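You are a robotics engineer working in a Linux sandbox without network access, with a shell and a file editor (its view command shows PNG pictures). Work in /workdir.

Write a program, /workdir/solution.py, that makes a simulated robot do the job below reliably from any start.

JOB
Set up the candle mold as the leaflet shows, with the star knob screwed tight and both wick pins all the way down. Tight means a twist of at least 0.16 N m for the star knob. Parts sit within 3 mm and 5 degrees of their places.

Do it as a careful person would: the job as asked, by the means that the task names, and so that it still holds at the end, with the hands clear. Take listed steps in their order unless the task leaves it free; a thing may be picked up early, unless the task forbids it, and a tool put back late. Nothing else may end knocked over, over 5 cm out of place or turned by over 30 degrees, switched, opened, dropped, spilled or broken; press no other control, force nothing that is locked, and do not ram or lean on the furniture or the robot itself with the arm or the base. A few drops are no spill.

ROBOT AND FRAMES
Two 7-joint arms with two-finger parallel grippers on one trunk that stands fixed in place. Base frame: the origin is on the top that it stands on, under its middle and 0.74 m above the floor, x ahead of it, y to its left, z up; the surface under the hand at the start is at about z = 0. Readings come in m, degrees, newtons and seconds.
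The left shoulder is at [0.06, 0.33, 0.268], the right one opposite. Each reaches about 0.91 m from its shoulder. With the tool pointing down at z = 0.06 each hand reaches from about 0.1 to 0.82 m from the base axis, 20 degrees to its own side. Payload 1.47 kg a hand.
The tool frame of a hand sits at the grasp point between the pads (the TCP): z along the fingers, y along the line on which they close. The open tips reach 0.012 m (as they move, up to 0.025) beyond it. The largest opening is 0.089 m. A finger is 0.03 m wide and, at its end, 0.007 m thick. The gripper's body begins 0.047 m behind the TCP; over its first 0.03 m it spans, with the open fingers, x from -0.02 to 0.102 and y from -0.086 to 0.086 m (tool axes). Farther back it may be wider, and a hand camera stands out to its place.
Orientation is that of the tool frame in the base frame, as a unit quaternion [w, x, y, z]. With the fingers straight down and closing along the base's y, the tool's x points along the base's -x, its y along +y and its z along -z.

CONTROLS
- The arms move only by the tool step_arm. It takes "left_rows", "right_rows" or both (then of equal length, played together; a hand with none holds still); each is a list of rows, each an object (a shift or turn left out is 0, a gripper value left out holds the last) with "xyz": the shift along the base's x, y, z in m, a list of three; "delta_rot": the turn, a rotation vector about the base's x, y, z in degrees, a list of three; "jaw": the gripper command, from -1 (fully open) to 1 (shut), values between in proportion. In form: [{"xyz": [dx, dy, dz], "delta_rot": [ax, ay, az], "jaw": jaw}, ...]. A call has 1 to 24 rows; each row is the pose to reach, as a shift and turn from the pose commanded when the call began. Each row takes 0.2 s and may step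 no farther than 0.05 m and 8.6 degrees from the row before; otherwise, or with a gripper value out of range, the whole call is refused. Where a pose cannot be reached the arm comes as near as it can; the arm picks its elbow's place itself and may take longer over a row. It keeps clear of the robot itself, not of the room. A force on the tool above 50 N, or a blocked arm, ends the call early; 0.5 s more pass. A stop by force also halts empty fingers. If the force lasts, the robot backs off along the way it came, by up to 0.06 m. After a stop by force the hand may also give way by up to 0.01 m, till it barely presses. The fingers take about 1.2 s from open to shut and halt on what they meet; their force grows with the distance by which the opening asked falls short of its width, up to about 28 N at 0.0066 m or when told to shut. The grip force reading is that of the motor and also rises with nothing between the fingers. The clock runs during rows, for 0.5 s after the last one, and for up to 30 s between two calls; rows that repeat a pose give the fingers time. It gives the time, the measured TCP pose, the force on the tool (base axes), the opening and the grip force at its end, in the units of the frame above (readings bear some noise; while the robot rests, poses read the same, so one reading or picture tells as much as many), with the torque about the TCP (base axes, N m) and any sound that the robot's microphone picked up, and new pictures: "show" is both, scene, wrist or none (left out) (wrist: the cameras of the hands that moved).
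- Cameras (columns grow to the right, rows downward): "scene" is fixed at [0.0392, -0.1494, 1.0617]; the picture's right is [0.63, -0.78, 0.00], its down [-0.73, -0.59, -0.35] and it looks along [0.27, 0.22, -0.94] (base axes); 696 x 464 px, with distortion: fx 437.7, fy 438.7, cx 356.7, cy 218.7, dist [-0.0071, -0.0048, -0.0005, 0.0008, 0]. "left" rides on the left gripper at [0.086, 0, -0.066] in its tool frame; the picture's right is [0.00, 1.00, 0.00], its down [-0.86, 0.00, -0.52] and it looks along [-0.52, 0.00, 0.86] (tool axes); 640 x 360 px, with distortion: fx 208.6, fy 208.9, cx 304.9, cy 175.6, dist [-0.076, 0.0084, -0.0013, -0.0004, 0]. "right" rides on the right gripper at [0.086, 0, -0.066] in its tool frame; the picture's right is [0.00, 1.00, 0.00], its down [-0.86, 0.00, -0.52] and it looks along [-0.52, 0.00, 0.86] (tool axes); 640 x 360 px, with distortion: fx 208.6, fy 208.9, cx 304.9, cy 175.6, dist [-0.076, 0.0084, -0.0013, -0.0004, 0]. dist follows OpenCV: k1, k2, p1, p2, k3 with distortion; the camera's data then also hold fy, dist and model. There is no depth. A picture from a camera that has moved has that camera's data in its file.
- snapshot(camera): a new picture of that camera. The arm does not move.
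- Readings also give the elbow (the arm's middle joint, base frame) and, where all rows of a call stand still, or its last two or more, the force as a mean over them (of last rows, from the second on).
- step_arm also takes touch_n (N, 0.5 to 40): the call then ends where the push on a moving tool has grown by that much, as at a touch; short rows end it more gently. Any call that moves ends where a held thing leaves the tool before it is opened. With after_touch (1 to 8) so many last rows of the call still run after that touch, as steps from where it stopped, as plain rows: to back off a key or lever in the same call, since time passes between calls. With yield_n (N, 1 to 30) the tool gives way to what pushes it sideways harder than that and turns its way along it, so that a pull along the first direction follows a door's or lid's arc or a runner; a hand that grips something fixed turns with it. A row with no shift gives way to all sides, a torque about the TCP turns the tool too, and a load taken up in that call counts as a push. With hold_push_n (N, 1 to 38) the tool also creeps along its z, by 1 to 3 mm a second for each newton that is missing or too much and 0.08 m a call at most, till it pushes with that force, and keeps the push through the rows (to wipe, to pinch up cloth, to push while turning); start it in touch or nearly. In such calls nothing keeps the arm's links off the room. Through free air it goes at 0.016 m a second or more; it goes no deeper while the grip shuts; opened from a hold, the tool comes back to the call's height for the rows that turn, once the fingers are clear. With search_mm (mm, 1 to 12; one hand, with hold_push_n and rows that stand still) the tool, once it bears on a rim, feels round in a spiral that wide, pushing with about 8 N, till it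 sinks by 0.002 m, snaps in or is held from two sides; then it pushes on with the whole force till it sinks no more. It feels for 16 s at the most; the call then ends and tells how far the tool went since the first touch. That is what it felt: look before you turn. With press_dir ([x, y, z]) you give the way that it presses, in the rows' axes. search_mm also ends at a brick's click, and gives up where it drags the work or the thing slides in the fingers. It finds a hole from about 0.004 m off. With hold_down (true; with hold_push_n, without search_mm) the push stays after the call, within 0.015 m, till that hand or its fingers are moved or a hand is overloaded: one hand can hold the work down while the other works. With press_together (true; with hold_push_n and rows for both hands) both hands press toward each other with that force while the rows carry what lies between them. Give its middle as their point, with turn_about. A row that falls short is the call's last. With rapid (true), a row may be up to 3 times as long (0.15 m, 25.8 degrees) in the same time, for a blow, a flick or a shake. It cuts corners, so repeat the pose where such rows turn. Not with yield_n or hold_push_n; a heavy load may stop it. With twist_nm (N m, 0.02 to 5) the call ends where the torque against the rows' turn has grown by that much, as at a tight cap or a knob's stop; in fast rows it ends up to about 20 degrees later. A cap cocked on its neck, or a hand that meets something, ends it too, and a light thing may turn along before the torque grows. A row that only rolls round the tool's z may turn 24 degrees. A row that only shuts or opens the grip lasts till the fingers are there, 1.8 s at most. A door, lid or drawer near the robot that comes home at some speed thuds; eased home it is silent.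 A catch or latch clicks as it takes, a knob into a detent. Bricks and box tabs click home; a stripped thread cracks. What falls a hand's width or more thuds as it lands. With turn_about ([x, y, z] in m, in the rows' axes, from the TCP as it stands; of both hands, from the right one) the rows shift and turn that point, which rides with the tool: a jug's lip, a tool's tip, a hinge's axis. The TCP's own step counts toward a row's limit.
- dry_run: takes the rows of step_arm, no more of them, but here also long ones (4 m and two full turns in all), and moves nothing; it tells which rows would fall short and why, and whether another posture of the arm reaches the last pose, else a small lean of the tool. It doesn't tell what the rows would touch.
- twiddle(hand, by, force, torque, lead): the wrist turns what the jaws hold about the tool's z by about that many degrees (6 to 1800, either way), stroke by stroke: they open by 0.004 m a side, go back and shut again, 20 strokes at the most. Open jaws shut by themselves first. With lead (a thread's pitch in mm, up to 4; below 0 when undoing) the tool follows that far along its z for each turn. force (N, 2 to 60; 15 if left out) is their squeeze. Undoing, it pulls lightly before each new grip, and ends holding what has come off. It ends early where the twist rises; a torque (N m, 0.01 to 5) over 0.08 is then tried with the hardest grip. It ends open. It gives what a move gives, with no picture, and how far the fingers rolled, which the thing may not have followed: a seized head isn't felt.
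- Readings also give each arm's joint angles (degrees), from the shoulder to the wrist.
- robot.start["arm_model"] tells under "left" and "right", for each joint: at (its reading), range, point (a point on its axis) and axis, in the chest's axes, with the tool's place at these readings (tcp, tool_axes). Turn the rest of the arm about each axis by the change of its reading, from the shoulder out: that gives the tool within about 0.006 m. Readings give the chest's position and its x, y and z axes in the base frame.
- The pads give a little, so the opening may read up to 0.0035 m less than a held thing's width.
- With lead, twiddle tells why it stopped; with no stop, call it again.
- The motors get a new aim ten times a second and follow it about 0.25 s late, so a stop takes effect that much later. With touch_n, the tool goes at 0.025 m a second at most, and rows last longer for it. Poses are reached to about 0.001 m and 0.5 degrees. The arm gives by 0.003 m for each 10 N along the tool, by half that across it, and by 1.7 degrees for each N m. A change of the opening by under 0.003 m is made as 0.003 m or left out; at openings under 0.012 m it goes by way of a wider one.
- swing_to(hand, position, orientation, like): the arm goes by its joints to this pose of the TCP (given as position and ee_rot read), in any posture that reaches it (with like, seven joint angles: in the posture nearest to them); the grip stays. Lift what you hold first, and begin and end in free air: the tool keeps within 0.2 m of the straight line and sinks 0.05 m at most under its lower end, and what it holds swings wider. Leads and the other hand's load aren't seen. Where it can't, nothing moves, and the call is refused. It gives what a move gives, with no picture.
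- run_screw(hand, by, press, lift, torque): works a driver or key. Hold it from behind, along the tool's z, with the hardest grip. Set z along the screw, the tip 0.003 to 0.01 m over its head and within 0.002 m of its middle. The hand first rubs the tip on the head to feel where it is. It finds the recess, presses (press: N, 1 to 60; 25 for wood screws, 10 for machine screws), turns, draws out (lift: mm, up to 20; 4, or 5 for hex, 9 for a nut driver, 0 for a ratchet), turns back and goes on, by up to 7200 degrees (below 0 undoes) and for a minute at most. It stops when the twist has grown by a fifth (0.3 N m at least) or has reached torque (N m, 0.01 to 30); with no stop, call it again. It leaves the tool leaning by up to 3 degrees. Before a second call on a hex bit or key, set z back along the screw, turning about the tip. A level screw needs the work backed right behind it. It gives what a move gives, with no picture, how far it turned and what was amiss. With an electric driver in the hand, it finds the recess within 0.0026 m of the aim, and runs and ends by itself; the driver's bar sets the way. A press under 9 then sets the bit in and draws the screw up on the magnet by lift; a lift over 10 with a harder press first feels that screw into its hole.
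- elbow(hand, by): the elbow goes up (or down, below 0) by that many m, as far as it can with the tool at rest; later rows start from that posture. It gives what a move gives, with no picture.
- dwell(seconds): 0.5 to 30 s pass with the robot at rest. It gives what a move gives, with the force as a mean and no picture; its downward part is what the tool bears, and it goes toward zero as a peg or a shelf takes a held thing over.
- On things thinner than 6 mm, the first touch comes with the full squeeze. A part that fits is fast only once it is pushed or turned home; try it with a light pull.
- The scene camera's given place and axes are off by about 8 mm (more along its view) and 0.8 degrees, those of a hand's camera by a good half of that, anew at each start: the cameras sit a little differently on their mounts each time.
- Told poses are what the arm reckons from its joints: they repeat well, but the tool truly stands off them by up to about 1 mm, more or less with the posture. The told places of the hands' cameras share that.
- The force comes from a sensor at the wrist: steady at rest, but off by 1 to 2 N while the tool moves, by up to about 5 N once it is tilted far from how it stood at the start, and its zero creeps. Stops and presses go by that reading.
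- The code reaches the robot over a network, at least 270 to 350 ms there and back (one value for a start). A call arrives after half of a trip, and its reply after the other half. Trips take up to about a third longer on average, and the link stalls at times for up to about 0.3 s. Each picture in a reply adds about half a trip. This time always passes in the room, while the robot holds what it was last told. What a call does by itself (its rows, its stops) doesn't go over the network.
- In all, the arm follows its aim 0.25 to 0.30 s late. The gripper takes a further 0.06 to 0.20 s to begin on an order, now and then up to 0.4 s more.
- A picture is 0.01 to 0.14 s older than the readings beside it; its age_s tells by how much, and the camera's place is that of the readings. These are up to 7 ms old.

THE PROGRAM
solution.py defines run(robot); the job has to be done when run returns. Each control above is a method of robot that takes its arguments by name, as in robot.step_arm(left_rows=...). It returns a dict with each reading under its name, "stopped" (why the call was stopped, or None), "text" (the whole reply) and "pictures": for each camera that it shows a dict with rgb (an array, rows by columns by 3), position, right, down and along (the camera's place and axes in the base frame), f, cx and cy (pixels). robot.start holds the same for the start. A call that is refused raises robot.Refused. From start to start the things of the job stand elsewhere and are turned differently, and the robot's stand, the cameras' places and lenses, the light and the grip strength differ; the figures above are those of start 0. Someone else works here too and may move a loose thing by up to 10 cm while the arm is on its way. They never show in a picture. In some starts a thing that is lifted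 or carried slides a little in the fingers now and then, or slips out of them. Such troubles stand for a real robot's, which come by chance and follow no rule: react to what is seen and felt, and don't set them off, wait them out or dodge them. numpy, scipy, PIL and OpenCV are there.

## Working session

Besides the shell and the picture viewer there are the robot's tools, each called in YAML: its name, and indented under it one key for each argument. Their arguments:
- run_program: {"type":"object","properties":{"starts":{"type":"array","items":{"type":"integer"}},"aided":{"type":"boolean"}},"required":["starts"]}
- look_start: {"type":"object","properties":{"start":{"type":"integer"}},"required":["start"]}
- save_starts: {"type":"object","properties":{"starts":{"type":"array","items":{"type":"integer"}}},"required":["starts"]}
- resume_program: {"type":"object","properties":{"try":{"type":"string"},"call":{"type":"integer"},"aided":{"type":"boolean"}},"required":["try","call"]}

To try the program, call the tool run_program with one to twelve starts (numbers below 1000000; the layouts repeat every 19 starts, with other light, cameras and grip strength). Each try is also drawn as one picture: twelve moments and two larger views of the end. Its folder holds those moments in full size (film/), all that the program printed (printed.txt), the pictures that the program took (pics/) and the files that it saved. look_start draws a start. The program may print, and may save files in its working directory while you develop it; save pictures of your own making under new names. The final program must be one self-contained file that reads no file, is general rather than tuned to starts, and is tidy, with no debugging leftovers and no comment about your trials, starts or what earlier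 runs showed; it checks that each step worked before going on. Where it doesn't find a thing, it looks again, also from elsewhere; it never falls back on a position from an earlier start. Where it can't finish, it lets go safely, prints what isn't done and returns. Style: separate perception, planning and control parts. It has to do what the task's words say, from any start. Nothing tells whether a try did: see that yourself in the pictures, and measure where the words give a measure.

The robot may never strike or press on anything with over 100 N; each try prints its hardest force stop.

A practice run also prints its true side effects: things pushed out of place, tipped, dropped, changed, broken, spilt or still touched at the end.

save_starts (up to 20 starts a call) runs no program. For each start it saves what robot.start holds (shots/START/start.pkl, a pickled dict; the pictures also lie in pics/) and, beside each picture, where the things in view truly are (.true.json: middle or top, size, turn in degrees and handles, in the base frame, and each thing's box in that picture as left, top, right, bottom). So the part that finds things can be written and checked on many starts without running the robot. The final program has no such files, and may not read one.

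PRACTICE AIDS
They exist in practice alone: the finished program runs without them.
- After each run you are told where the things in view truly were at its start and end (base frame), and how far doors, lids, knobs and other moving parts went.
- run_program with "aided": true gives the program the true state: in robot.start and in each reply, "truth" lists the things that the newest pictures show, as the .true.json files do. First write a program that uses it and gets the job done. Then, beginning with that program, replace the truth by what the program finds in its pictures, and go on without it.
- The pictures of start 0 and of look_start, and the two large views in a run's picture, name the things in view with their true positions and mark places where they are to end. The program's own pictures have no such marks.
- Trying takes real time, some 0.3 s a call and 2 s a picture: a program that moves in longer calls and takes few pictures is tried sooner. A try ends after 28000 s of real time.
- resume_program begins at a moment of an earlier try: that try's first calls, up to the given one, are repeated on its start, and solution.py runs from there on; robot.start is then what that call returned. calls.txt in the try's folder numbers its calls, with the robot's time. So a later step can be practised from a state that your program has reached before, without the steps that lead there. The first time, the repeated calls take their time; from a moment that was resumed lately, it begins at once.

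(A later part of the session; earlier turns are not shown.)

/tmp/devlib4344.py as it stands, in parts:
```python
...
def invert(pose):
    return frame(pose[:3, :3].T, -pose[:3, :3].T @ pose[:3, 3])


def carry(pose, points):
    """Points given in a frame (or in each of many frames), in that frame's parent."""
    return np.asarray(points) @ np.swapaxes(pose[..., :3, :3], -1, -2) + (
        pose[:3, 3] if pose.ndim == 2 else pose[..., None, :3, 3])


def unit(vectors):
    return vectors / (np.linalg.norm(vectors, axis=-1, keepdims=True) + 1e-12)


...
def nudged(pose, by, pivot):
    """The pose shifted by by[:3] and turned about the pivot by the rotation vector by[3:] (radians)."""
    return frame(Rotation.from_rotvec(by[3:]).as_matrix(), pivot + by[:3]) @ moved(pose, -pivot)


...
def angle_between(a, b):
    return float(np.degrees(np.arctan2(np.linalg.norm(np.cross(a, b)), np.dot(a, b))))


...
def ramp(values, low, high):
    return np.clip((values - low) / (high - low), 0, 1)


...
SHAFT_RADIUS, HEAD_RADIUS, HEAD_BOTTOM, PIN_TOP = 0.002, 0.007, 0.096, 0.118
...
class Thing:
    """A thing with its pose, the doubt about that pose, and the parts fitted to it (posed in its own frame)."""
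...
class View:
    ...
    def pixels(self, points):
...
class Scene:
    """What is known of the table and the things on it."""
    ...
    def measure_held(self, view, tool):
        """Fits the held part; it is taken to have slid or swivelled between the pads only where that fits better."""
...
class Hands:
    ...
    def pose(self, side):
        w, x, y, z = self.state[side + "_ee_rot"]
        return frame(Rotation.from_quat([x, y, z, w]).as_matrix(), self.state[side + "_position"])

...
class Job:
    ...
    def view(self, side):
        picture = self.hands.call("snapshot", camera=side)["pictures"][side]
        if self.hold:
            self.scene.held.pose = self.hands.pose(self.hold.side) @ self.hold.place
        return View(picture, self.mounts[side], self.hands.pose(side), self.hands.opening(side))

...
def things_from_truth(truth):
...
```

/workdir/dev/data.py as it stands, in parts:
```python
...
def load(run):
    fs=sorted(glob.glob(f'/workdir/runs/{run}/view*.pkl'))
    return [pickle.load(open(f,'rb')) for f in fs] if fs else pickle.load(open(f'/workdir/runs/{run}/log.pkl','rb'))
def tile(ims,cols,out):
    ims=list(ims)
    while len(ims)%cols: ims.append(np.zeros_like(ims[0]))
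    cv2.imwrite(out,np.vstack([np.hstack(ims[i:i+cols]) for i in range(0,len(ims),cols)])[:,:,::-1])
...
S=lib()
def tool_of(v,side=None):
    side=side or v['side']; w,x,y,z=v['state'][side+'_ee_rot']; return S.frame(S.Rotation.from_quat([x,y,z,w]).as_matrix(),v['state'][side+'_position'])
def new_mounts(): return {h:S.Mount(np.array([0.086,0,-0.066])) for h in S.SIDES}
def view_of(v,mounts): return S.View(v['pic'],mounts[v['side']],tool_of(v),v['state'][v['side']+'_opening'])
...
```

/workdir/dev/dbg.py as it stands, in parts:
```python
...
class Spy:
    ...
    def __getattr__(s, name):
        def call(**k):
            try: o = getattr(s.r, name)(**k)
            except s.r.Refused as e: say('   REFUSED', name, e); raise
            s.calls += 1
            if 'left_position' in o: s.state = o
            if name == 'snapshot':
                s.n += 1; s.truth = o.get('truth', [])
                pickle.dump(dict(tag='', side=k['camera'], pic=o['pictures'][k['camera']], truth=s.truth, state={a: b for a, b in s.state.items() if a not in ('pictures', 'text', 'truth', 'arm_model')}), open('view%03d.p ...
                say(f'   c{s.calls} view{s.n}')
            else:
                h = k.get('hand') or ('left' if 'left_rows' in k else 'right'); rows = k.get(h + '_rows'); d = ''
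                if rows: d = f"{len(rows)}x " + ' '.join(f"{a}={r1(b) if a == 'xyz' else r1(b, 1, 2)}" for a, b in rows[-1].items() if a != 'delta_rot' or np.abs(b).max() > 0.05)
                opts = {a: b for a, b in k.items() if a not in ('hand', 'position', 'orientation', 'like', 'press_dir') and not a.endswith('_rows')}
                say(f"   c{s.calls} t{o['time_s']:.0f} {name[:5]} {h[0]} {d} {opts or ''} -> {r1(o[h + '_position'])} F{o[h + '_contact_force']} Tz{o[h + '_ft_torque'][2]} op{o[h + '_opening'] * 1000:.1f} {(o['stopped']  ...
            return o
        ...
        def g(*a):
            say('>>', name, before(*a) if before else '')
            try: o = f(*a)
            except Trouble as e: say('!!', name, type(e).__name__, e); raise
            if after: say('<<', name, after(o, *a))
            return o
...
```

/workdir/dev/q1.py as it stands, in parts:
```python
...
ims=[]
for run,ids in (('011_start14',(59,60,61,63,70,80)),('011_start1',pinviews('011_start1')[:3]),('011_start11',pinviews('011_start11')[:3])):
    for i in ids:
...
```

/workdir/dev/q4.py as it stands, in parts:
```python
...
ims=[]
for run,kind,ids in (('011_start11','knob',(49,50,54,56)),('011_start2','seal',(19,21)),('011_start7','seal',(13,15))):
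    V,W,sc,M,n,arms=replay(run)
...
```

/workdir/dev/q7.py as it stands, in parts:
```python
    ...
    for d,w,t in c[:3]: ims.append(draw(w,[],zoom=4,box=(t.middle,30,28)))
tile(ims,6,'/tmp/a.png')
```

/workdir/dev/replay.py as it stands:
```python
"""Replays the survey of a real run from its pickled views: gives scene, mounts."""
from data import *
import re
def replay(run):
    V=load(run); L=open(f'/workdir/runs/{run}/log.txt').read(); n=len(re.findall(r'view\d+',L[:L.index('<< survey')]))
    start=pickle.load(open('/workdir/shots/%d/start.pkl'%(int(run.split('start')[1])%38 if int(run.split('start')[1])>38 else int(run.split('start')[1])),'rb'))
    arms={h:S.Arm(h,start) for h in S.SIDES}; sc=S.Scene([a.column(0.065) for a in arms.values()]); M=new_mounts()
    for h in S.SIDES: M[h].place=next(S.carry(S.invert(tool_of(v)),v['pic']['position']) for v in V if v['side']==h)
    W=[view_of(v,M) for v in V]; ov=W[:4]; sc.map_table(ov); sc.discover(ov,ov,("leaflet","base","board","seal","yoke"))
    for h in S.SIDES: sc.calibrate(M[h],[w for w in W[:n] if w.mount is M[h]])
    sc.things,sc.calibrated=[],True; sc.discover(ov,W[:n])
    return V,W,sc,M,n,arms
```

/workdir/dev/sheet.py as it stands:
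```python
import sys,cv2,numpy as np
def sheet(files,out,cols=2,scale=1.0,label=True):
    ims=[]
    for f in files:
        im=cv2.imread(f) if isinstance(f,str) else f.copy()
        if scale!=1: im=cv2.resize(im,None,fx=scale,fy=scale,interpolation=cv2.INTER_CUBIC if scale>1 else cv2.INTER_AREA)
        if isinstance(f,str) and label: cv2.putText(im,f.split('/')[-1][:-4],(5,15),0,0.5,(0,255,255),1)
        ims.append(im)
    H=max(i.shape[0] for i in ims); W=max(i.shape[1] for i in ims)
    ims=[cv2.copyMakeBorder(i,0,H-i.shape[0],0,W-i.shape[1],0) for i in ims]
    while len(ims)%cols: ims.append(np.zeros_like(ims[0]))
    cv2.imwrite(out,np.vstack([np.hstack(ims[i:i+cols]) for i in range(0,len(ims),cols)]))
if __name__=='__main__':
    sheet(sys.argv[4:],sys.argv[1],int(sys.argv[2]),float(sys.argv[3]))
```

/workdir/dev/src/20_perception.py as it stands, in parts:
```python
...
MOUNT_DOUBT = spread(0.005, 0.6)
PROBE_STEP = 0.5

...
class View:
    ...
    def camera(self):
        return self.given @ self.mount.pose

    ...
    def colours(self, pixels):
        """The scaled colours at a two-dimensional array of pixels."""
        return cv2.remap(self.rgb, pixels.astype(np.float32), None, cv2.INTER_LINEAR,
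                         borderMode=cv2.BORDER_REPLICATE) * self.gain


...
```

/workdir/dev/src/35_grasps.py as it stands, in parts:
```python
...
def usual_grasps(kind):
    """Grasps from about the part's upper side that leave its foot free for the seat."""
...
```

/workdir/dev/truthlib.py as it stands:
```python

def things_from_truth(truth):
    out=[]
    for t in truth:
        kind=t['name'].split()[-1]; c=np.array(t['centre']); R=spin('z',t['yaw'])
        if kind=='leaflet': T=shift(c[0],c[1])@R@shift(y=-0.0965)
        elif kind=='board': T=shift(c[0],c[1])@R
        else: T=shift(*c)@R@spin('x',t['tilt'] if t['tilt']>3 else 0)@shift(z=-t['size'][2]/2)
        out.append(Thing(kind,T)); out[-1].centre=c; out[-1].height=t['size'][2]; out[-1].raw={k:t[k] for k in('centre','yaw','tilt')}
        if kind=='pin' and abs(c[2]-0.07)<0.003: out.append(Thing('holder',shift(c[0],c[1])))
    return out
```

```bash
cd /workdir/runs; for s in 1 11 14; do echo "=== $s"; awk '/>> take.*pi/{f=1} f' 011_start$s/log.txt | grep -E "take|lower|report|check_hold \(|!!|hold_push|touch_n|view" | cut -c1-170 | sed 's/np.float64//g; s/stopped in row \([0-9]*\).*/STOP \1/' | grep -v ">> lower" | head -100; done
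```

```text
=== 1
>> take ('pi:l0', (1.2))
   c186 view49
   c188 view50
   c189 t520 step_ l 7x xyz=[1.0, 0.7, -40.5] delta_rot=[0.07, -0.02, -0.1] {'touch_n': 5} -> [311.7, 33.4, 134.3] F[0.2, 0.1, 0.4] Tz-0.02 op32.0 
   c192 view51
<< check_hold (([0.6, -0.2, -0.9], 1.0, 1, 0.6), [(0.39), (0.47), (0.42), (0.37)])
   c194 view52
<< check_hold (([1.0, 0.3, -0.8], 0.5, 1, 0.2), [(0.43), (0.38), (0.33), (0.29)])
   c196 view53
<< check_hold (([-0.1, 0.8, -1.2], 0.2, 0, 0.2), [(0.42), (0.4), (0.33), (0.28)])
   c198 t532 step_ l 9x xyz=[0.0, 0.0, -8.0] {'touch_n': 3} -> [465.7, 46.6, 237.1] F[-0.2, 0.0, 0.3] Tz-0.03 op13.9 
   c199 t537 step_ l 21x xyz=[0.0, 0.0, -83.4] {'touch_n': 3} -> [465.4, 46.5, 152.9] F[0.2, -0.1, 0.2] Tz-0.02 op13.9 
   c200 t540 step_ l 10x xyz=[0.0, 0.0, -9.2] {'touch_n': 3} -> [465.6, 46.2, 147.2] F[-0.2, -0.1, 0.6] Tz-0.02 op13.9 STOP 9
   c201 t541 step_ l 3x  {'hold_push_n': 5} -> [465.6, 46.0, 146.9] F[-2.3, 1.3, 5.5] Tz-0.02 op13.9 
<< lower 1.2
   c204 view54
report pin 0.92 [0.1, -0.3, -0.2] 0.2
>> take ('pi:l0', (1.3))
   c207 view55
   c209 view56
   c210 t556 step_ l 6x xyz=[-0.6, -0.4, -40.0] delta_rot=[0.03, -0.19, 0.47] {'touch_n': 5} -> [681.2, 26.6, 135.6] F[0.1, 0.2, 0.2] Tz-0.03 op31.6 
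   c213 view57
<< check_hold (([0.8, -0.1, 0.2], 1.8, 2, 11.7), [(0.39), (0.43), (0.39), (0.34)])
   c215 view58
<< check_hold (([1.7, 1.1, 1.2], 0.1, 0, 12.3), [(0.43), (0.4), (0.36), (0.31)])
   c217 view59
<< check_hold (([2.0, 0.5, 1.4], 0.2, 0, 12.2), [(0.41), (0.37), (0.33), (0.29)])
   c221 t572 step_ l 9x xyz=[0.0, 0.0, -8.0] {'touch_n': 3} -> [555.4, 47.7, 235.3] F[0.2, 0.2, -0.1] Tz-0.01 op13.9 
   c222 t577 step_ l 21x xyz=[0.0, 0.0, -83.2] {'touch_n': 3} -> [555.5, 48.2, 151.7] F[0.0, 0.3, 0.1] Tz-0.02 op13.9 
   c223 t580 step_ l 10x xyz=[0.0, 0.0, -9.6] {'touch_n': 3} -> [555.4, 48.1, 144.8] F[0.2, 0.2, 0.6] Tz-0.02 op13.9 STOP 10
   c224 t582 step_ l 3x  {'hold_push_n': 5} -> [555.5, 48.0, 144.8] F[-2.1, 1.4, 5.2] Tz-0.02 op13.9 
<< lower 0.7
   c227 view60
report pin 0.94 [0.6, -0.4, -0.0] 0.3
=== 11
>> take ('pi:r0', (1.1))
   c216 view58
   c218 view59
   c219 t564 step_ r 7x xyz=[-0.0, -0.1, -40.8] delta_rot=[-0.25, -0.3, 0.04] {'touch_n': 5} -> [317.9, -26.9, 133.8] F[0.2, 0.1, 0.0] Tz-0.01 op31.9 
   c222 view60
<< check_hold (([-1.5, -1.0, -0.2], 0.7, 1, 24.8), [(0.57), (0.53), (0.47), (0.31)])
   c225 view61
<< check_hold (([-1.2, 0.4, -0.1], 0.4, 0, 25.1), [(0.64), (0.59), (0.52), (0.45)])
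   c227 view62
<< check_hold (([-0.5, 0.0, -0.8], 0.2, 1, 24.5), [(0.61), (0.57), (0.49), (0.43)])
   c231 t582 step_ r 9x xyz=[0.0, 0.0, -8.0] {'touch_n': 3} -> [524.9, -48.7, 235.2] F[0.5, 0.2, 0.1] Tz-0.01 op13.7 
   c232 t586 step_ r 21x xyz=[0.0, 0.0, -82.9] {'touch_n': 3} -> [524.9, -48.6, 162.9] F[0.1, -0.2, -0.4] Tz-0.01 op13.7 STOP 20
   c233 t588 step_ r 3x  {'hold_push_n': 5} -> [525.5, -48.9, 156.1] F[0.3, 0.1, 0.1] Tz0.0 op13.7 
   c234 t591 step_ r 14x xyz=[0.0, 0.0, -13.8] {'touch_n': 3} -> [525.6, -48.7, 149.9] F[1.6, -0.2, -0.1] Tz0.01 op13.7 STOP 10
   c235 t592 step_ r 3x  {'hold_push_n': 5} -> [525.7, -48.7, 149.6] F[0.2, -2.0, 5.8] Tz0.0 op13.7 
<< lower 5.3
   c237 view63
<< check_hold (([-1.6, -0.5, -1.5], 0.1, 1, 25.0), [(0.51), (0.52), (0.46), (0.4)])
   c239 t600 step_ r 9x xyz=[0.0, 0.0, -8.0] {'touch_n': 3} -> [527.4, -47.9, 239.3] F[0.1, 0.1, -0.1] Tz0.0 op13.7 STOP 9
   c240 t601 step_ r 3x  {'hold_push_n': 5} -> [527.7, -47.8, 232.5] F[0.1, 0.1, 0.0] Tz-0.01 op13.7 
   c241 t604 step_ r 9x xyz=[0.0, 0.0, -8.0] {'touch_n': 3} -> [527.5, -47.9, 224.3] F[0.0, 0.1, -0.1] Tz-0.01 op13.7 
   c242 t608 step_ r 18x xyz=[0.0, 0.0, -71.1] {'touch_n': 3} -> [527.1, -48.6, 153.5] F[0.0, 0.0, 0.0] Tz0.01 op13.7 
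   c243 t610 step_ r 11x xyz=[0.0, 0.0, -10.3] {'touch_n': 3} -> [527.1, -48.5, 150.5] F[-0.4, -0.3, -0.3] Tz-0.01 op13.7 STOP 5
   c244 t611 step_ r 3x  {'hold_push_n': 5} -> [527.3, -48.5, 147.3] F[-4.0, -2.9, 4.7] Tz-0.01 op13.7 
   c245 t613 step_ r 9x xyz=[0.0, 0.0, -8.0] {'touch_n': 3} -> [527.3, -48.6, 147.1] F[-0.3, -0.1, 0.3] Tz-0.01 op13.7 STOP 3
   c246 t614 step_ r 3x  {'hold_push_n': 5} -> [527.3, -48.5, 146.9] F[-4.2, -3.4, 5.9] Tz-0.01 op13.7 
<< lower 1.7
   c249 view64
report pin 0.98 [0.4, -0.2, -0.1] 0.1
>> take ('pi:r0', (1.2))
   c252 view65
   c254 view66
   c255 t630 step_ r 7x xyz=[-0.6, 1.2, -39.3] delta_rot=[-0.96, -0.31, -0.1] {'touch_n': 5} -> [680.0, -28.4, 135.0] F[0.3, 0.4, 0.3] Tz0.0 op31.5 
   c258 view67
<< check_hold (([-0.5, -1.1, -0.9], 0.8, 1, -0.0), [(0.42), (0.42), (0.38), (0.35)])
   c261 view68
<< check_hold (([-0.4, -0.5, -1.4], 0.2, 1, 0.3), [(0.64), (0.58), (0.52), (0.46)])
   c263 view69
<< check_hold (([-0.4, -1.0, -1.1], 0.5, 0, 0.3), [(0.62), (0.56), (0.5), (0.44)])
   c265 t644 step_ r 9x xyz=[0.0, 0.0, -8.0] {'touch_n': 3} -> [436.4, -50.5, 236.6] F[0.3, 0.3, 0.1] Tz0.0 op14.1 
   c266 t649 step_ r 21x xyz=[0.0, 0.0, -82.8] {'touch_n': 3} -> [436.4, -51.1, 154.3] F[0.1, 0.2, -0.1] Tz0.0 op14.1 
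   c267 t652 step_ r 11x xyz=[0.0, 0.0, -10.5] {'touch_n': 3} -> [436.5, -50.7, 144.6] F[-0.4, 0.0, 2.0] Tz0.0 op14.1 
   c268 t654 step_ r 3x  {'hold_push_n': 5} -> [436.5, -50.7, 144.6] F[-1.5, -0.8, 4.8] Tz0.0 op14.1 
<< lower -1.2
   c271 view70
report pin 0.95 [-0.1, -0.3, -0.1] 0.2
=== 14
>> take ('pi:r0', (1.3))
   c198 view51
   c200 view52
   c201 t539 step_ r 6x xyz=[0.9, 1.4, -40.0] delta_rot=[-0.24, 0.79, 0.1] {'touch_n': 5} -> [271.7, -80.1, 134.9] F[0.5, 0.3, 0.1] Tz-0.02 op32.5 
   c204 view53
<< check_hold (([-0.1, -0.8, -0.4], 0.3, 1, 4.9), [(0.43), (0.53), (0.48), (0.42)])
   c207 view54
<< check_hold (([0.0, -0.1, 0.1], 0.3, 1, 4.0), [(0.47), (0.43), (0.38), (0.33)])
   c209 view55
<< check_hold (([-0.4, 0.2, 0.0], 0.4, 1, 4.4), [(0.5), (0.45), (0.4), (0.35)])
   c213 t557 step_ r 9x xyz=[0.0, 0.0, -8.0] {'touch_n': 3} -> [236.9, 162.1, 237.8] F[0.7, 0.3, 0.4] Tz-0.02 op13.6 
   c214 t562 step_ r 21x xyz=[0.0, 0.0, -82.8] {'touch_n': 3} -> [237.5, 162.5, 155.3] F[0.4, -0.1, 0.4] Tz-0.01 op13.6 
   c215 t565 step_ r 11x xyz=[0.0, 0.0, -10.3] {'touch_n': 3} -> [237.4, 162.4, 147.0] F[0.1, -0.1, 0.8] Tz-0.01 op13.6 STOP 11
   c216 t567 step_ r 3x  {'hold_push_n': 5} -> [237.6, 162.7, 147.0] F[-0.5, -2.2, 5.5] Tz-0.01 op13.6 
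<< lower 0.0
   c219 view56
report pin 0.94 [0.4, 0.2, -0.1] 0.1
>> take ('pi:r0', (1.2))
   c224 view57
   c226 view58
   c227 t585 step_ r 6x xyz=[-0.8, -1.8, -41.1] delta_rot=[-0.15, 0.02, 0.16] {'touch_n': 5} -> [272.3, 280.6, 133.3] F[0.3, 0.2, 0.3] Tz-0.02 op31.5 
   c230 view59
<< check_hold (([-0.6, -0.6, -1.2], 0.8, 2, 18.0), [(0.37), (0.42), (0.37), (0.3)])
   c233 view60
<< check_hold (([0.3, -1.4, -2.5], 0.1, 1, 23.2), [(0.4), (0.36), (0.32), (0.28)])
   c235 view61
<< check_hold (([0.7, -0.9, -1.5], 0.2, 1, 23.2), [(0.42), (0.39), (0.34), (0.3)])
   c238 t600 step_ r 9x xyz=[0.0, 0.0, -8.0] {'touch_n': 3} -> [269.2, 78.4, 236.8] F[0.4, -1.0, 2.1] Tz-0.02 op14.0 
   c239 t605 step_ r 21x xyz=[0.0, 0.0, -83.8] {'touch_n': 3} -> [269.4, 77.6, 160.4] F[0.6, -0.1, 0.1] Tz-0.02 op13.6 STOP 21
   c240 t607 step_ r 3x  {'hold_push_n': 5} -> [269.5, 77.7, 155.7] F[-0.2, -3.5, 2.2] Tz-0.02 op13.6 
   c241 t608 step_ r 13x xyz=[0.0, 0.0, -12.7] {'touch_n': 3} -> [269.3, 77.5, 154.4] F[0.4, -0.6, -0.8] Tz-0.02 op13.6 STOP 3
   c242 t610 step_ r 3x  {'hold_push_n': 5} -> [269.6, 77.7, 154.0] F[-1.1, -5.6, 5.8] Tz-0.02 op13.6 
<< lower 9.0
   c244 view62
<< check_hold (([0.2, 0.4, -1.2], 0.2, 1, 25.0), [(0.5), (0.45), (0.4), (0.35)])
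   c246 t617 step_ r 9x xyz=[0.0, 0.0, -8.0] {'touch_n': 3} -> [267.7, 78.1, 235.9] F[0.3, 0.0, 0.3] Tz-0.01 op13.6 
   c247 t622 step_ r 21x xyz=[0.0, 0.0, -82.8] {'touch_n': 3} -> [268.6, 77.7, 163.3] F[0.4, -0.4, 0.5] Tz-0.02 op13.6 STOP 20
   c248 t623 step_ r 3x  {'hold_push_n': 5} -> [268.8, 77.4, 159.1] F[1.7, -2.6, 1.2] Tz-0.02 op13.6 
   c249 t626 step_ r 17x xyz=[0.0, 0.0, -16.0] {'touch_n': 3} -> [269.0, 77.0, 150.1] F[0.4, -3.1, 1.7] Tz-0.01 op13.6 STOP 13
   c250 t628 step_ r 3x  {'hold_push_n': 5} -> [269.0, 77.0, 150.1] F[1.1, -4.6, 5.1] Tz-0.02 op13.6 
<< lower 5.0
   c252 view63
<< check_hold (([-0.2, 1.3, -2.3], 0.1, 3, 25.3), [(0.51), (0.47), (0.41), (0.37)])
   c256 t637 step_ r 9x xyz=[0.0, 0.0, -8.0] {'touch_n': 3} -> [268.2, 75.4, 239.2] F[0.4, 0.2, 0.4] Tz-0.02 op13.6 STOP 9
   c257 t638 step_ r 3x  {'hold_push_n': 5} -> [268.3, 75.9, 239.2] F[-0.2, -0.6, 5.0] Tz-0.03 op13.6 
<< lower 94.2
   c259 view64
<< check_hold (([-0.3, -0.0, -3.4], 0.6, 3, 25.8), [(0.45), (0.46), (0.4), (0.37)])
   c262 t645 step_ r 9x xyz=[0.0, 0.0, -8.0] {'touch_n': 3} -> [266.5, 76.1, 239.3] F[0.4, 0.1, 0.5] Tz-0.02 op13.6 STOP 9
   c263 t646 step_ r 3x  {'hold_push_n': 5} -> [266.6, 76.6, 239.2] F[-0.2, -0.8, 5.1] Tz-0.02 op13.6 
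<< lower 94.2
   c265 view65
<< check_hold (([-0.2, 1.2, -2.5], 0.1, 3, 25.6), [(0.44), (0.4), (0.35), (0.32)])
   c268 t653 step_ r 9x xyz=[0.0, 0.0, -8.0] {'touch_n': 3} -> [269.4, 77.7, 239.3] F[0.4, -0.2, 0.4] Tz-0.02 op13.6 STOP 9
   c269 t654 step_ r 3x  {'hold_push_n': 5} -> [269.5, 78.2, 239.3] F[-0.3, -1.1, 4.9] Tz-0.02 op13.6 
<< lower 94.1
   c271 view66
<< check_hold (([-0.8, 1.2, -1.8], 0.2, 3, 26.0), [(0.42), (0.39), (0.36), (0.18)])
   c274 t661 step_ r 9x xyz=[0.0, 0.0, -8.0] {'touch_n': 3} -> [265.8, 79.6, 237.2] F[0.6, 0.2, 0.9] Tz-0.02 op13.6 
   c275 t664 step_ r 21x xyz=[0.0, 0.0, -84.0] {'touch_n': 3} -> [266.4, 78.7, 186.1] F[1.4, -0.8, -0.2] Tz-0.01 op13.6 STOP 14
   c276 t666 step_ r 3x  {'hold_push_n': 5} -> [266.7, 78.9, 185.6] F[1.0, -5.3, 5.9] Tz-0.03 op13.6 
<< lower 40.4
   c278 view67
<< check_hold (([-0.3, 1.5, -1.8], 0.4, 3, 25.3), [(0.51), (0.45), (0.41), (0.36)])
   c280 t672 step_ r 9x xyz=[0.0, 0.0, -8.0] {'touch_n': 3} -> [268.6, 74.2, 239.1] F[-0.1, 0.2, 0.8] Tz-0.02 op13.6 STOP 9
   c281 t674 step_ r 3x  {'hold_push_n': 5} -> [268.3, 74.7, 239.1] F[-0.7, -0.2, 5.2] Tz-0.03 op13.6 
<< lower 93.8
   c283 view68
<< check_hold (([-1.1, 2.0, -1.6], 0.3, 4, 25.3), [(0.48), (0.43), (0.38), (0.33)])
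   c286 t680 step_ r 9x xyz=[0.0, 0.0, -8.0] {'touch_n': 3} -> [265.0, 77.4, 239.2] F[0.4, 0.0, 0.6] Tz-0.02 op13.6 STOP 9
   c287 t682 step_ r 3x  {'hold_push_n': 5} -> [265.1, 77.9, 239.1] F[-0.3, -0.7, 5.0] Tz-0.02 op13.6 
<< lower 93.8
   c289 view69
<< check_hold (([-0.9, 2.0, -2.2], 0.5, 4, 25.3), [(0.46), (0.41), (0.36), (0.33)])
   c293 t689 step_ r 9x xyz=[0.0, 0.0, -8.0] {'touch_n': 3} -> [266.6, 75.1, 239.1] F[0.1, -0.1, 0.6] Tz-0.03 op13.6 STOP 9
   c294 t691 step_ r 3x  {'hold_push_n': 5} -> [266.7, 75.5, 239.1] F[-0.5, -1.1, 5.4] Tz-0.03 op13.6 
<< lower 93.7
   c296 view70
<< check_hold (([-0.9, 1.9, -2.3], 0.4, 5, 25.8), [(0.39), (0.35), (0.31), (0.31)])
   c299 t697 step_ r 9x xyz=[0.0, 0.0, -8.0] {'touch_n': 3} -> [266.8, 76.8, 239.0] F[0.2, -0.1, 1.1] Tz-0.03 op13.6 STOP 9
   c300 t699 step_ r 3x  {'hold_push_n': 5} -> [266.8, 77.4, 239.1] F[-0.5, -0.9, 5.7] Tz-0.04 op13.6 
<< lower 93.8
   c302 view71
<< check_hold (([0.1, 2.8, -2.2], 0.4, 5, 25.6), [(0.45), (0.4), (0.37), (0.32)])
   c306 t706 step_ r 9x xyz=[0.0, 0.0, -8.0] {'touch_n': 3} -> [268.7, 75.7, 239.1] F[0.3, -0.1, 0.6] Tz-0.03 op13.6 STOP 9
   c307 t708 step_ r 3x  {'hold_push_n': 5} -> [268.8, 76.2, 239.1] F[-0.4, -1.0, 5.5] Tz-0.04 op13.6 
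<< lower 93.7
   c309 view72
<< check_hold (([-0.8, 2.9, -1.7], 0.3, 6, 25.2), [(0.44), (0.39), (0.36), (0.3)])
   c313 t715 step_ r 9x xyz=[0.0, 0.0, -8.0] {'touch_n': 3} -> [266.9, 79.6, 239.0] F[0.4, 0.2, 0.8] Tz-0.03 op13.6 STOP 9
   c314 t717 step_ r 3x  {'hold_push_n': 5} -> [267.1, 80.3, 239.1] F[-0.3, -0.8, 5.5] Tz-0.04 op13.6 
<< lower 93.6
   c316 view73
<< check_hold (([-0.7, 2.7, -2.4], 0.2, 5, 25.8), [(0.45), (0.41), (0.37), (0.33)])
   c320 t725 step_ r 9x xyz=[0.0, 0.0, -8.0] {'touch_n': 3} -> [268.3, 74.8, 238.9] F[0.3, -0.2, 1.2] Tz-0.03 op13.6 STOP 9
   c321 t726 step_ r 3x  {'hold_push_n': 5} -> [268.4, 75.0, 238.8] F[-0.2, -0.9, 4.5] Tz-0.04 op13.6 
<< lower 93.4
!! insert Trouble the pin does not go in
!! deliver Trouble the pin does not go in
   c325 view74
```

```bash
cd /workdir/dev && export OMP_NUM_THREADS=1 && cat > r1.py <<'EOF'
from replay import *
import pickle
out=[]
for run in ('011_start1','011_start11','011_start14'):
    V,W,sc,M,n,arms=replay(run)
    L=open(f'/workdir/runs/{run}/log.txt').read()
    pickle.dump({h:M[h].pose for h in M},open(f'/tmp/mount_{run}.pkl','wb'))
    for i,(v,w) in enumerate(zip(V,W)):
        op=v['state'][v['side']+'_opening']
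        if op<0.016:
            T=tool_of(v); pins=[t for t in S.things_from_truth(v['truth']) if t.kind=='pin']
            p=min(pins,key=lambda t:np.linalg.norm(t.centre-T[:3,3]))
            tip=S.carry(T,[0,0,0.1245])
            c=w.pixels(tip[None])[0]; x0,y0=int(c[0])-20,int(c[1])-30
            im=cv2.resize(w.rgb[y0:y0+60,x0:x0+40],None,fx=5,fy=5,interpolation=cv2.INTER_CUBIC)
            cv2.putText(im,f'{run[9:]}/{i+1} {p.raw["tilt"]} z{tip[2]*1000:.0f}',(2,14),0,0.5,(255,255,255),1)
            out.append(im)
print(len(out))
tile(out[:16]+out[20:44:3],8,'/tmp/a.png')
EOF
python3 r1.py
```

```text
66
```

View /tmp/a.png

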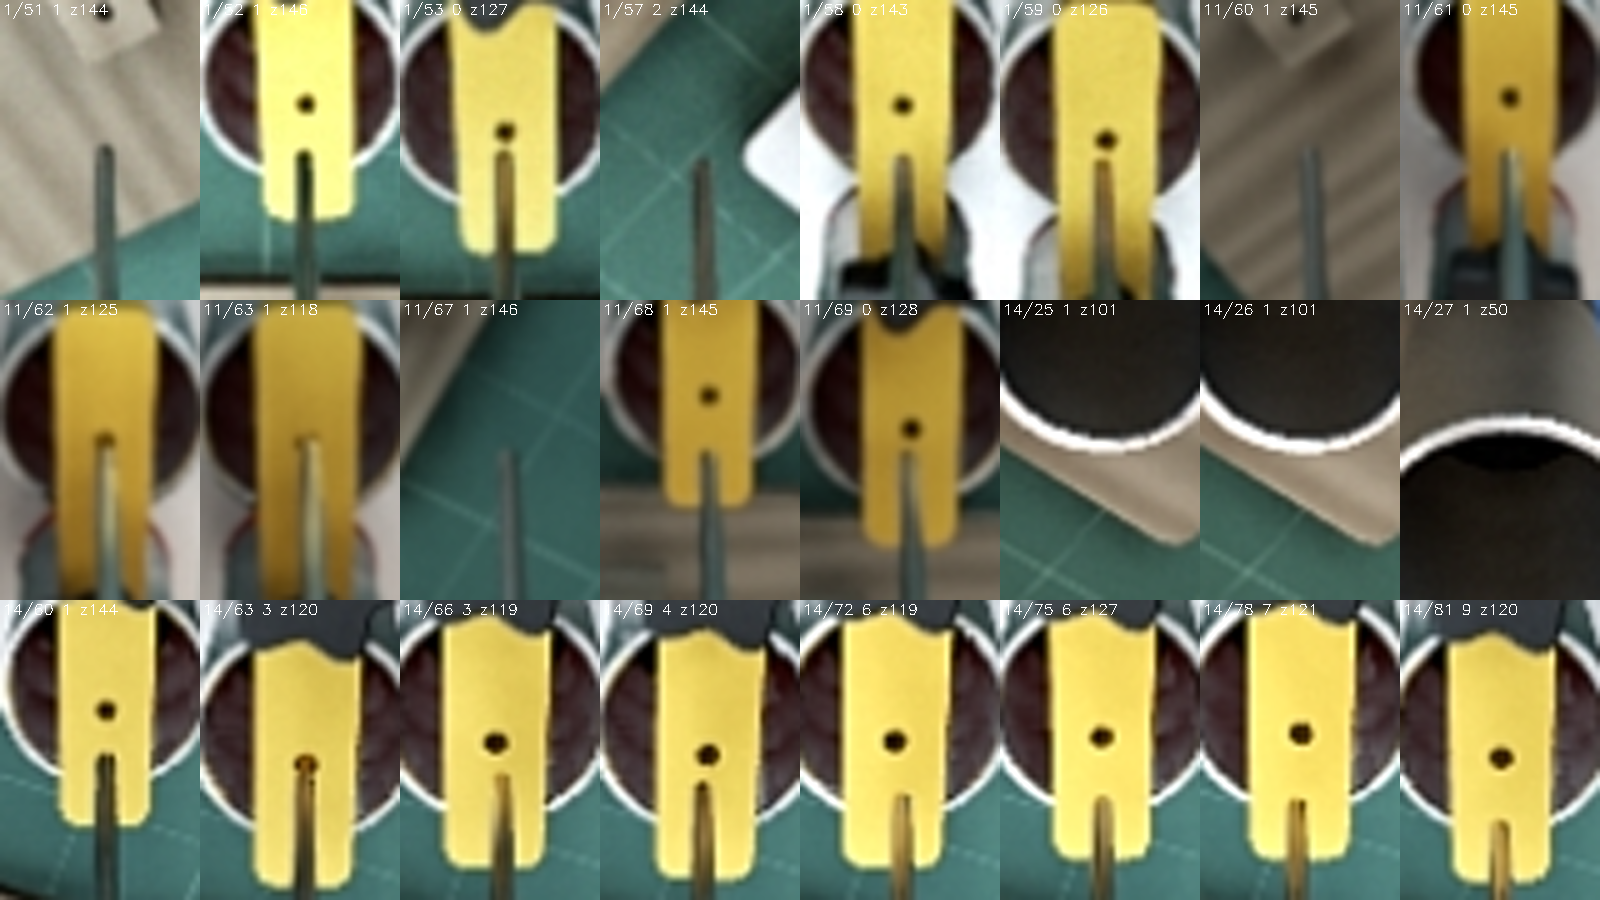

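```bash
cd /workdir/dev && export OMP_NUM_THREADS=1 && python3 - <<'EOF'
from data import *
V=load('011_start14')
for t in V[65]['truth']: print(t)
print(V[65]['state'].keys())
EOF
```

```text
{'name': 'mold base', 'centre': [0.253, 0.118, 0.062], 'size': [0.17, 0.076, 0.124], 'yaw': -70.0, 'tilt': 0, 'foot_top_z': [0.0, 0.124]}
{'name': 'mold seal', 'centre': [0.268, 0.076, 0.019], 'size': [0.05, 0.05, 0.018], 'yaw': -101.0, 'tilt': 0, 'foot_top_z': [0.01, 0.028]}
{'name': 'mold tube', 'centre': [0.238, 0.161, 0.062], 'size': [0.049, 0.049, 0.085], 'yaw': -79.0, 'tilt': 0, 'foot_top_z': [0.02, 0.105]}
{'name': 'wick pin', 'centre': [0.27, 0.075, 0.18], 'size': [0.014, 0.014, 0.118], 'yaw': -36.0, 'tilt': 3, 'foot_top_z': [0.121, 0.24]}
{'name': 'mold seal', 'centre': [0.238, 0.161, 0.019], 'size': [0.05, 0.05, 0.018], 'yaw': 49.0, 'tilt': 0, 'foot_top_z': [0.01, 0.028]}
{'name': 'mold tube', 'centre': [0.268, 0.077, 0.062], 'size': [0.049, 0.049, 0.085], 'yaw': 157.0, 'tilt': 180, 'foot_top_z': [0.02, 0.105]}
{'name': 'wick pin', 'centre': [0.238, 0.162, 0.08], 'size': [0.014, 0.014, 0.118], 'yaw': -26.0, 'tilt': 0, 'foot_top_z': [0.021, 0.139]}
{'name': 'mold yoke', 'centre': [0.253, 0.119, 0.108], 'size': [0.146, 0.02, 0.018], 'yaw': -71.0, 'tilt': 0, 'foot_top_z': [0.099, 0.117]}
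{'name': 'star knob', 'centre': [0.253, 0.118, 0.128], 'size': [0.036, 0.032, 0.023], 'yaw': -167.0, 'tilt': 0, 'foot_top_z': [0.117, 0.14]}
{'name': 'candle mold leaflet', 'centre': [0.492, 0.151, 0.133], 'size': [0.42, 0.193, 0.265], 'yaw': -85.0, 'tilt': 0, 'foot_top_z': [0.0, 0.265]}
{'name': 'star knob board', 'centre': [0.26, -0.125, 0.025], 'size': [0.17, 0.19, 0.049], 'yaw': -90.0, 'tilt': 0, 'foot_top_z': [0.0, 0.049]}
{'name': 'yoke board', 'centre': [0.26, 0.325, 0.025], 'size': [0.17, 0.19, 0.049], 'yaw': -90.0, 'tilt': 0, 'foot_top_z': [0.0, 0.049]}
dict_keys(['stopped', 'time_s', 'left_position', 'left_ee_rot', 'left_contact_force', 'left_ft_torque', 'left_opening', 'left_grasp_force', 'left_joint angles', 'left_elbow', 'right_position', 'right_ee_rot', 'right_contact_force', 'right_ft_torque', 'right_opening', 'right_grasp_force', 'right_joint angles', 'right_elbow', "right joints allow a turn about the tool's z of", 'chest position', 'chest axes'])
```

```bash
cd /workdir/dev && export OMP_NUM_THREADS=1 && cat >> src/20_perception.py <<'EOF'


def swivel_to_tip(view, pose, hinge):
    """A held pin's pose, turned about its head round the hinge till its tip is where the view shows it.

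    The camera looks along the plane of that swivel, so only the end of the shaft tells of it.
    """
    head, angles = carry(pose, (0, 0, HEAD_BOTTOM + 0.01)), np.arange(-14, 14, 0.1)
    hinge = hinge * np.sign(np.cross(hinge, pose[:3, 2]) @ (view.camera[:3, 3] - head))
    poses = [nudged(pose, np.r_[0, 0, 0, np.radians(angle) * hinge], head) for angle in angles]
    ends = view.pixels(np.array([carry(pose, (0, 0, 0)) for pose in poses]))
    along = unit(ends[-1] - ends[0])
    places = (ends - ends[0]) @ along
    steps = np.arange(-10, places[-1] + 4, 0.25)
    probes = ends[len(ends) // 2] + (steps - places[len(ends) // 2])[:, None] * along
    left, middle, right = view.colours(probes + np.array([-3.5, 0, 3.5])[:, None, None] * along[::-1] * (1, -1))
    ridge = np.minimum(np.linalg.norm(middle - left, axis=1), np.linalg.norm(middle - right, axis=1))
    level = np.convolve(ridge, np.ones(10) / 10, "same")
    before = np.min([np.interp(places - back, steps, level) for back in (2, 4.5, 7)], 0)
    beyond = np.interp(places + 2, steps, level)
    best = (before - 2 * beyond).argmax()
    if before[best] < 0.06 + 2 * beyond[best]:
        return pose
    near = np.abs(steps - places[best]) < 3
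    inner, outer = np.interp(places[best] + np.array([-3, 3]), steps, level)
    end = steps[near][0] + 0.25 * ramp(ridge[near], outer, inner).sum()
    return poses[np.abs(places + TIP_OVERHANG - end).argmin()]
EOF
sed -i 's/^PROBE_STEP = 0.5/PROBE_STEP = 0.5\nTIP_OVERHANG = 0.6/' src/20_perception.py
cat > r2.py <<'EOF'
from replay import *
out=[]
for run in ('011_start1','011_start11','011_start14'):
    V=load(run); M=new_mounts(); P=pickle.load(open(f'/tmp/mount_{run}.pkl','rb'))
    for h in M: M[h].pose=P[h]; M[h].place=next(S.carry(S.invert(tool_of(v)),v['pic']['position']) for v in V if v['side']==h)
    sc=S.Scene([]); last=-9
    for i,v in enumerate(V):
        op=v['state'][v['side']+'_opening']
        if 0.012<op<0.016:
            w=view_of(v,M); T=tool_of(v); pins=[t for t in S.things_from_truth(v['truth']) if t.kind=='pin']
            p=min(pins,key=lambda t:np.linalg.norm(t.centre-T[:3,3]))
            if i!=last+1: place=S.invert([g for g in S.usual_grasps('pin') if g.pitch==0][0].pose)
            last=i
            sc.held=S.Thing('pin',T@place); sc.things=[sc.held]; sc.measure_held(w,T); a=sc.held.pose
            b=S.swivel_to_tip(w,a,T[:3,1]); place=S.invert(T)@b
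            c=S.carry(b,[0,0,0.059]); e=T[:3,:3].T@(c-p.centre)*1000
            print(run[9:],i+1,'tipz %.0f'%(b[2,3]*1000),'tip in tool',(S.carry(S.invert(T),a[:3,3])*1000).round(1),(place[:3,3]*1000).round(1),'tilt %.1f'%S.angle_between(b[:3,2],S.UP),p.raw['tilt'],'err',e.round(1),'' if b is not a else 'NOT FOUND')
EOF
python3 r2.py
```

```text
1 51 tipz 145 tip in tool [  0.1   0.1 124.6] [-17.2   0.1 123.2] tilt 8.5 1 err [-7.1  0.6 -0.2] 
1 52 tipz 146 tip in tool [-17.2  -0.  123.2] [-12.4  -0.  123.8] tilt 6.4 1 err [-4.1 -0.2  0.1] 
1 53 tipz 130 tip in tool [-12.4  -0.1 122.9] [-19.3  -0.1 121.9] tilt 10.9 0 err [-8.3 -0.8 -0.8] 
1 57 tipz 145 tip in tool [ -0.   -0.  123.9] [ -0.   -0.  123.9] tilt 1.3 2 err [ 0.4 -0.5  0.4] NOT FOUND
1 58 tipz 144 tip in tool [ -0.   -0.5 124. ] [  8.5  -0.5 123.6] tilt 5.2 0 err [ 5.3 -1.  -0.7] 
1 59 tipz 127 tip in tool [  8.5  -0.3 123.6] [  8.5  -0.3 123.6] tilt 5.3 0 err [ 5.5 -0.5 -0.9] NOT FOUND
11 60 tipz 147 tip in tool [  0.    1.1 124. ] [ 19.7   1.1 122.1] tilt 11.2 1 err [ 8.   1.7 -0. ] 
11 61 tipz 146 tip in tool [ 19.7   0.3 122.2] [ 10.5   0.3 123.5] tilt 5.5 0 err [ 3.3 -0.7  0.4] 
11 62 tipz 131 tip in tool [ 10.5  -0.  123.5] [ 32.9  -0.  118.8] tilt 18.3 1 err [14.  -0.3 -1. ] 
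11 63 tipz 124 tip in tool [ 32.9  -0.3 118.8] [ 35.   -0.3 118.1] tilt 19.2 1 err [13.8  0.1 -1.6] 
11 67 tipz 144 tip in tool [  0.    1.2 125.8] [  0.    1.2 125.8] tilt 0.8 1 err [-0.1  1.   1.6] NOT FOUND
11 68 tipz 144 tip in tool [ -0.    0.5 125.8] [ 10.1   0.5 125.3] tilt 5.4 1 err [3.3 0.6 2. ] 
11 69 tipz 127 tip in tool [ 10.1   0.4 125.3] [ 10.1   0.4 125.3] tilt 5.7 0 err [3.3 0.9 1.6] NOT FOUND
14 25 tipz 102 tip in tool [  0.   0. 124.] [  0.   0. 124.] tilt 9.7 1 err [-75.8 -15.6 -78. ] NOT FOUND
14 26 tipz 107 tip in tool [ -0.   0. 124.] [-20.8   0.  121.9] tilt 21.0 1 err [-85.  -15.6 -78.9] 
14 53 tipz 148 tip in tool [  0.    0.  125.4] [ 25.7   0.  122.2] tilt 14.6 1 err [12.1  0.6 -1.8] 
14 54 tipz 147 tip in tool [ 25.7   0.3 121.3] [  8.1   0.3 124.1] tilt 5.0 1 err [ 4.7 -0.  -2. ] 
14 55 tipz 129 tip in tool [  8.2  -0.4 124.2] [  8.2  -0.4 124.2] tilt 4.5 1 err [ 5.1 -0.5 -1.9] NOT FOUND
14 59 tipz 149 tip in tool [ -0.    0.4 124. ] [ 25.6   0.4 120.9] tilt 13.4 2 err [10.7 -0.  -0.4] 
14 60 tipz 145 tip in tool [ 25.6   0.4 120.9] [  8.1   0.4 123.7] tilt 4.6 1 err [ 2.4 -0.2  2.2] 
14 61 tipz 128 tip in tool [  8.1   0.2 123.7] [  8.1   0.2 123.7] tilt 4.5 1 err [2.8 0.4 1.3] NOT FOUND
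14 62 tipz 121 tip in tool [  8.1   0.7 123.8] [  8.1   0.7 123.8] tilt 4.7 1 err [4.1 0.3 1. ] NOT FOUND
14 63 tipz 121 tip in tool [  8.1   0.4 123.8] [  8.1   0.4 123.8] tilt 4.6 3 err [5.1 0.2 2.1] NOT FOUND
14 64 tipz 119 tip in tool [  8.1   0.4 124.2] [  8.1   0.4 124.2] tilt 4.7 3 err [ 3.9 -0.1  3.4] NOT FOUND
14 65 tipz 119 tip in tool [  8.1   0.3 124.2] [  8.1   0.3 124.2] tilt 4.5 3 err [5.  0.2 2.5] NOT FOUND
14 66 tipz 119 tip in tool [  8.1  -0.5 124.2] [  8.1  -0.5 124.2] tilt 4.3 3 err [ 5.2 -0.4  1.8] NOT FOUND
14 67 tipz 120 tip in tool [  8.1  -0.2 124.2] [  8.1  -0.2 124.2] tilt 4.9 3 err [5.2 0.2 1.8] NOT FOUND
14 68 tipz 119 tip in tool [  8.1  -0.1 124.3] [  2.   -0.1 124.5] tilt 1.0 4 err [ 3.3 -0.3  1.7] 
14 69 tipz 122 tip in tool [  2.   -0.4 124.5] [ 21.3  -0.4 122.4] tilt 11.9 4 err [11.8 -0.1  1.3] 
14 70 tipz 121 tip in tool [ 21.3  -0.  122.4] [ 21.3  -0.  122.4] tilt 11.4 5 err [11.7 -0.3  1.3] NOT FOUND
14 71 tipz 122 tip in tool [ 21.3  -0.1 122.4] [ 21.3  -0.1 122.4] tilt 12.0 5 err [12.1  1.   1.3] NOT FOUND
14 72 tipz 119 tip in tool [ 21.3  -0.2 122.5] [  1.2  -0.2 124.6] tilt 0.4 6 err [3.7 0.2 1.7] 
14 73 tipz 121 tip in tool [  1.2  -0.7 124.6] [ 19.6  -0.7 122.8] tilt 10.9 5 err [11.6  0.2  1.6] 
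14 74 tipz 145 tip in tool [ 11.   -1.  124.6] [  8.1  -1.  124.9] tilt 4.7 5 err [6.6 0.1 2.9] 
14 75 tipz 126 tip in tool [  8.   -0.8 124.9] [  1.8  -0.8 125.2] tilt 1.2 6 err [ 4.  -0.2  3.2] 
14 76 tipz 121 tip in tool [  1.8  -0.8 125.2] [-23.2  -0.8 122.7] tilt 12.6 6 err [-7.1 -0.6  2.4] 
14 77 tipz 123 tip in tool [-23.2  -0.4 121.4] [-25.2  -0.4 121. ] tilt 13.4 6 err [-7.8  0.   0.4] 
14 78 tipz 121 tip in tool [-25.2  -0.7 121. ] [  0.5  -0.7 124. ] tilt 0.2 7 err [3.9 0.3 0.7] 
14 79 tipz 119 tip in tool [  0.5  -0.7 125. ] [ -0.6  -0.7 125. ] tilt 0.1 7 err [3.8 0.9 3.6] 
14 80 tipz 119 tip in tool [ -0.7  -0.8 125. ] [  0.1  -0.8 125. ] tilt 0.3 8 err [4.9 0.2 2.8] 
14 81 tipz 119 tip in tool [  0.1  -1.  125.1] [ -2.3  -1.  125. ] tilt 1.2 9 err [ 3.7 -0.2  3.9] 
14 82 tipz 118 tip in tool [ -2.4  -0.5 126.8] [  2.1  -0.5 126.8] tilt 1.3 9 err [5.8 0.1 4.3] 
14 83 tipz 119 tip in tool [ -2.3  -0.9 126.8] [ -2.3  -0.9 126.8] tilt 1.0 10 err [ 4.8 -0.3  4.2] NOT FOUND
14 84 tipz 119 tip in tool [ -2.3  -1.2 126.9] [  1.8  -1.2 126.8] tilt 1.2 11 err [7.3 0.2 3.9] 
14 85 tipz 119 tip in tool [  1.8  -1.3 126.8] [ -2.3  -1.3 126.8] tilt 0.7 11 err [ 6.5 -0.1  4.1] 
14 86 tipz 119 tip in tool [ -2.3  -1.2 127.5] [  1.   -1.2 127.5] tilt 1.1 12 err [7.6 0.6 5.1] 
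14 87 tipz 119 tip in tool [  1.   -1.  127.6] [ -3.4  -1.  127.5] tilt 1.7 13 err [ 6.4 -0.1  5.2] 
14 88 tipz 145 tip in tool [-15.7  -1.3 126.6] [  7.4  -1.3 127.2] tilt 5.0 13 err [12.1 -0.1  5. ] 
14 89 tipz 125 tip in tool [  3.3  -1.3 128.4] [-13.2  -1.3 127.9] tilt 1.3 6 err [2.5 0.6 5.5] 
14 90 tipz 118 tip in tool [-13.2  -0.8 127.8] [-16.5  -0.8 127.4] tilt 0.1 6 err [1.3 0.2 5.8] 
14 91 tipz 119 tip in tool [-16.5  -1.1 127.4] [-17.1  -1.1 127.3] tilt 0.6 6 err [ 1.2 -0.   5.4] 
14 92 tipz 118 tip in tool [-17.1  -1.1 127.4] [-14.7  -1.1 127.7] tilt 0.7 7 err [2.4 0.1 6.5] 
14 93 tipz 118 tip in tool [-14.7  -1.4 127.7] [-15.6  -1.4 127.6] tilt 0.3 8 err [1.9 0.3 6.4] 
14 94 tipz 118 tip in tool [-15.6  -0.7 127.6] [-16.1  -0.7 127.5] tilt 0.2 8 err [2.9 0.7 7.1] 
14 95 tipz 118 tip in tool [-16.1  -0.7 127.5] [-18.   -0.7 127.2] tilt 1.1 8 err [1.2 0.6 5.8] 
14 96 tipz 119 tip in tool [-18.   -1.1 127.2] [-13.6  -1.1 127.8] tilt 1.5 9 err [ 4.  -0.1  6.6] 
14 97 tipz 119 tip in tool [-13.6  -1.  127.8] [-17.4  -1.  127.3] tilt 0.3 9 err [2.7 0.6 6.2] 
14 98 tipz 118 tip in tool [-17.4  -1.2 127.3] [-14.5  -1.2 127.7] tilt 0.8 10 err [4.2 0.3 7.3] 
14 99 tipz 118 tip in tool [-14.5  -1.5 127.7] [-17.4  -1.5 127.3] tilt 0.8 10 err [ 3.3 -0.1  6.3] 
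14 100 tipz 119 tip in tool [-17.5  -1.5 127.3] [-17.5  -1.5 127.3] tilt 0.9 11 err [ 4.  -0.4  7.4] NOT FOUND
14 101 tipz 118 tip in tool [-17.4  -1.2 127.3] [-19.8  -1.2 126.9] tilt 2.1 11 err [ 2.7 -0.4  7.1] 
14 102 tipz 144 tip in tool [-19.9  -1.5 126.9] [ -9.8  -1.5 128.2] tilt 3.6 11 err [ 7.2 -0.5  8.2] 
14 103 tipz 127 tip in tool [-16.7  -1.6 127.9] [-29.6  -1.6 125.3] tilt 1.2 3 err [-1.5 -0.4  6.3] 
14 104 tipz 121 tip in tool [-29.5  -1.5 125.4] [-29.5  -1.5 125.4] tilt 1.6 2 err [-1.4 -0.1  5.5] NOT FOUND
14 105 tipz 120 tip in tool [-29.5  -1.  125.4] [-29.5  -1.  125.4] tilt 1.2 3 err [-1.4  0.2  6.4] NOT FOUND
```

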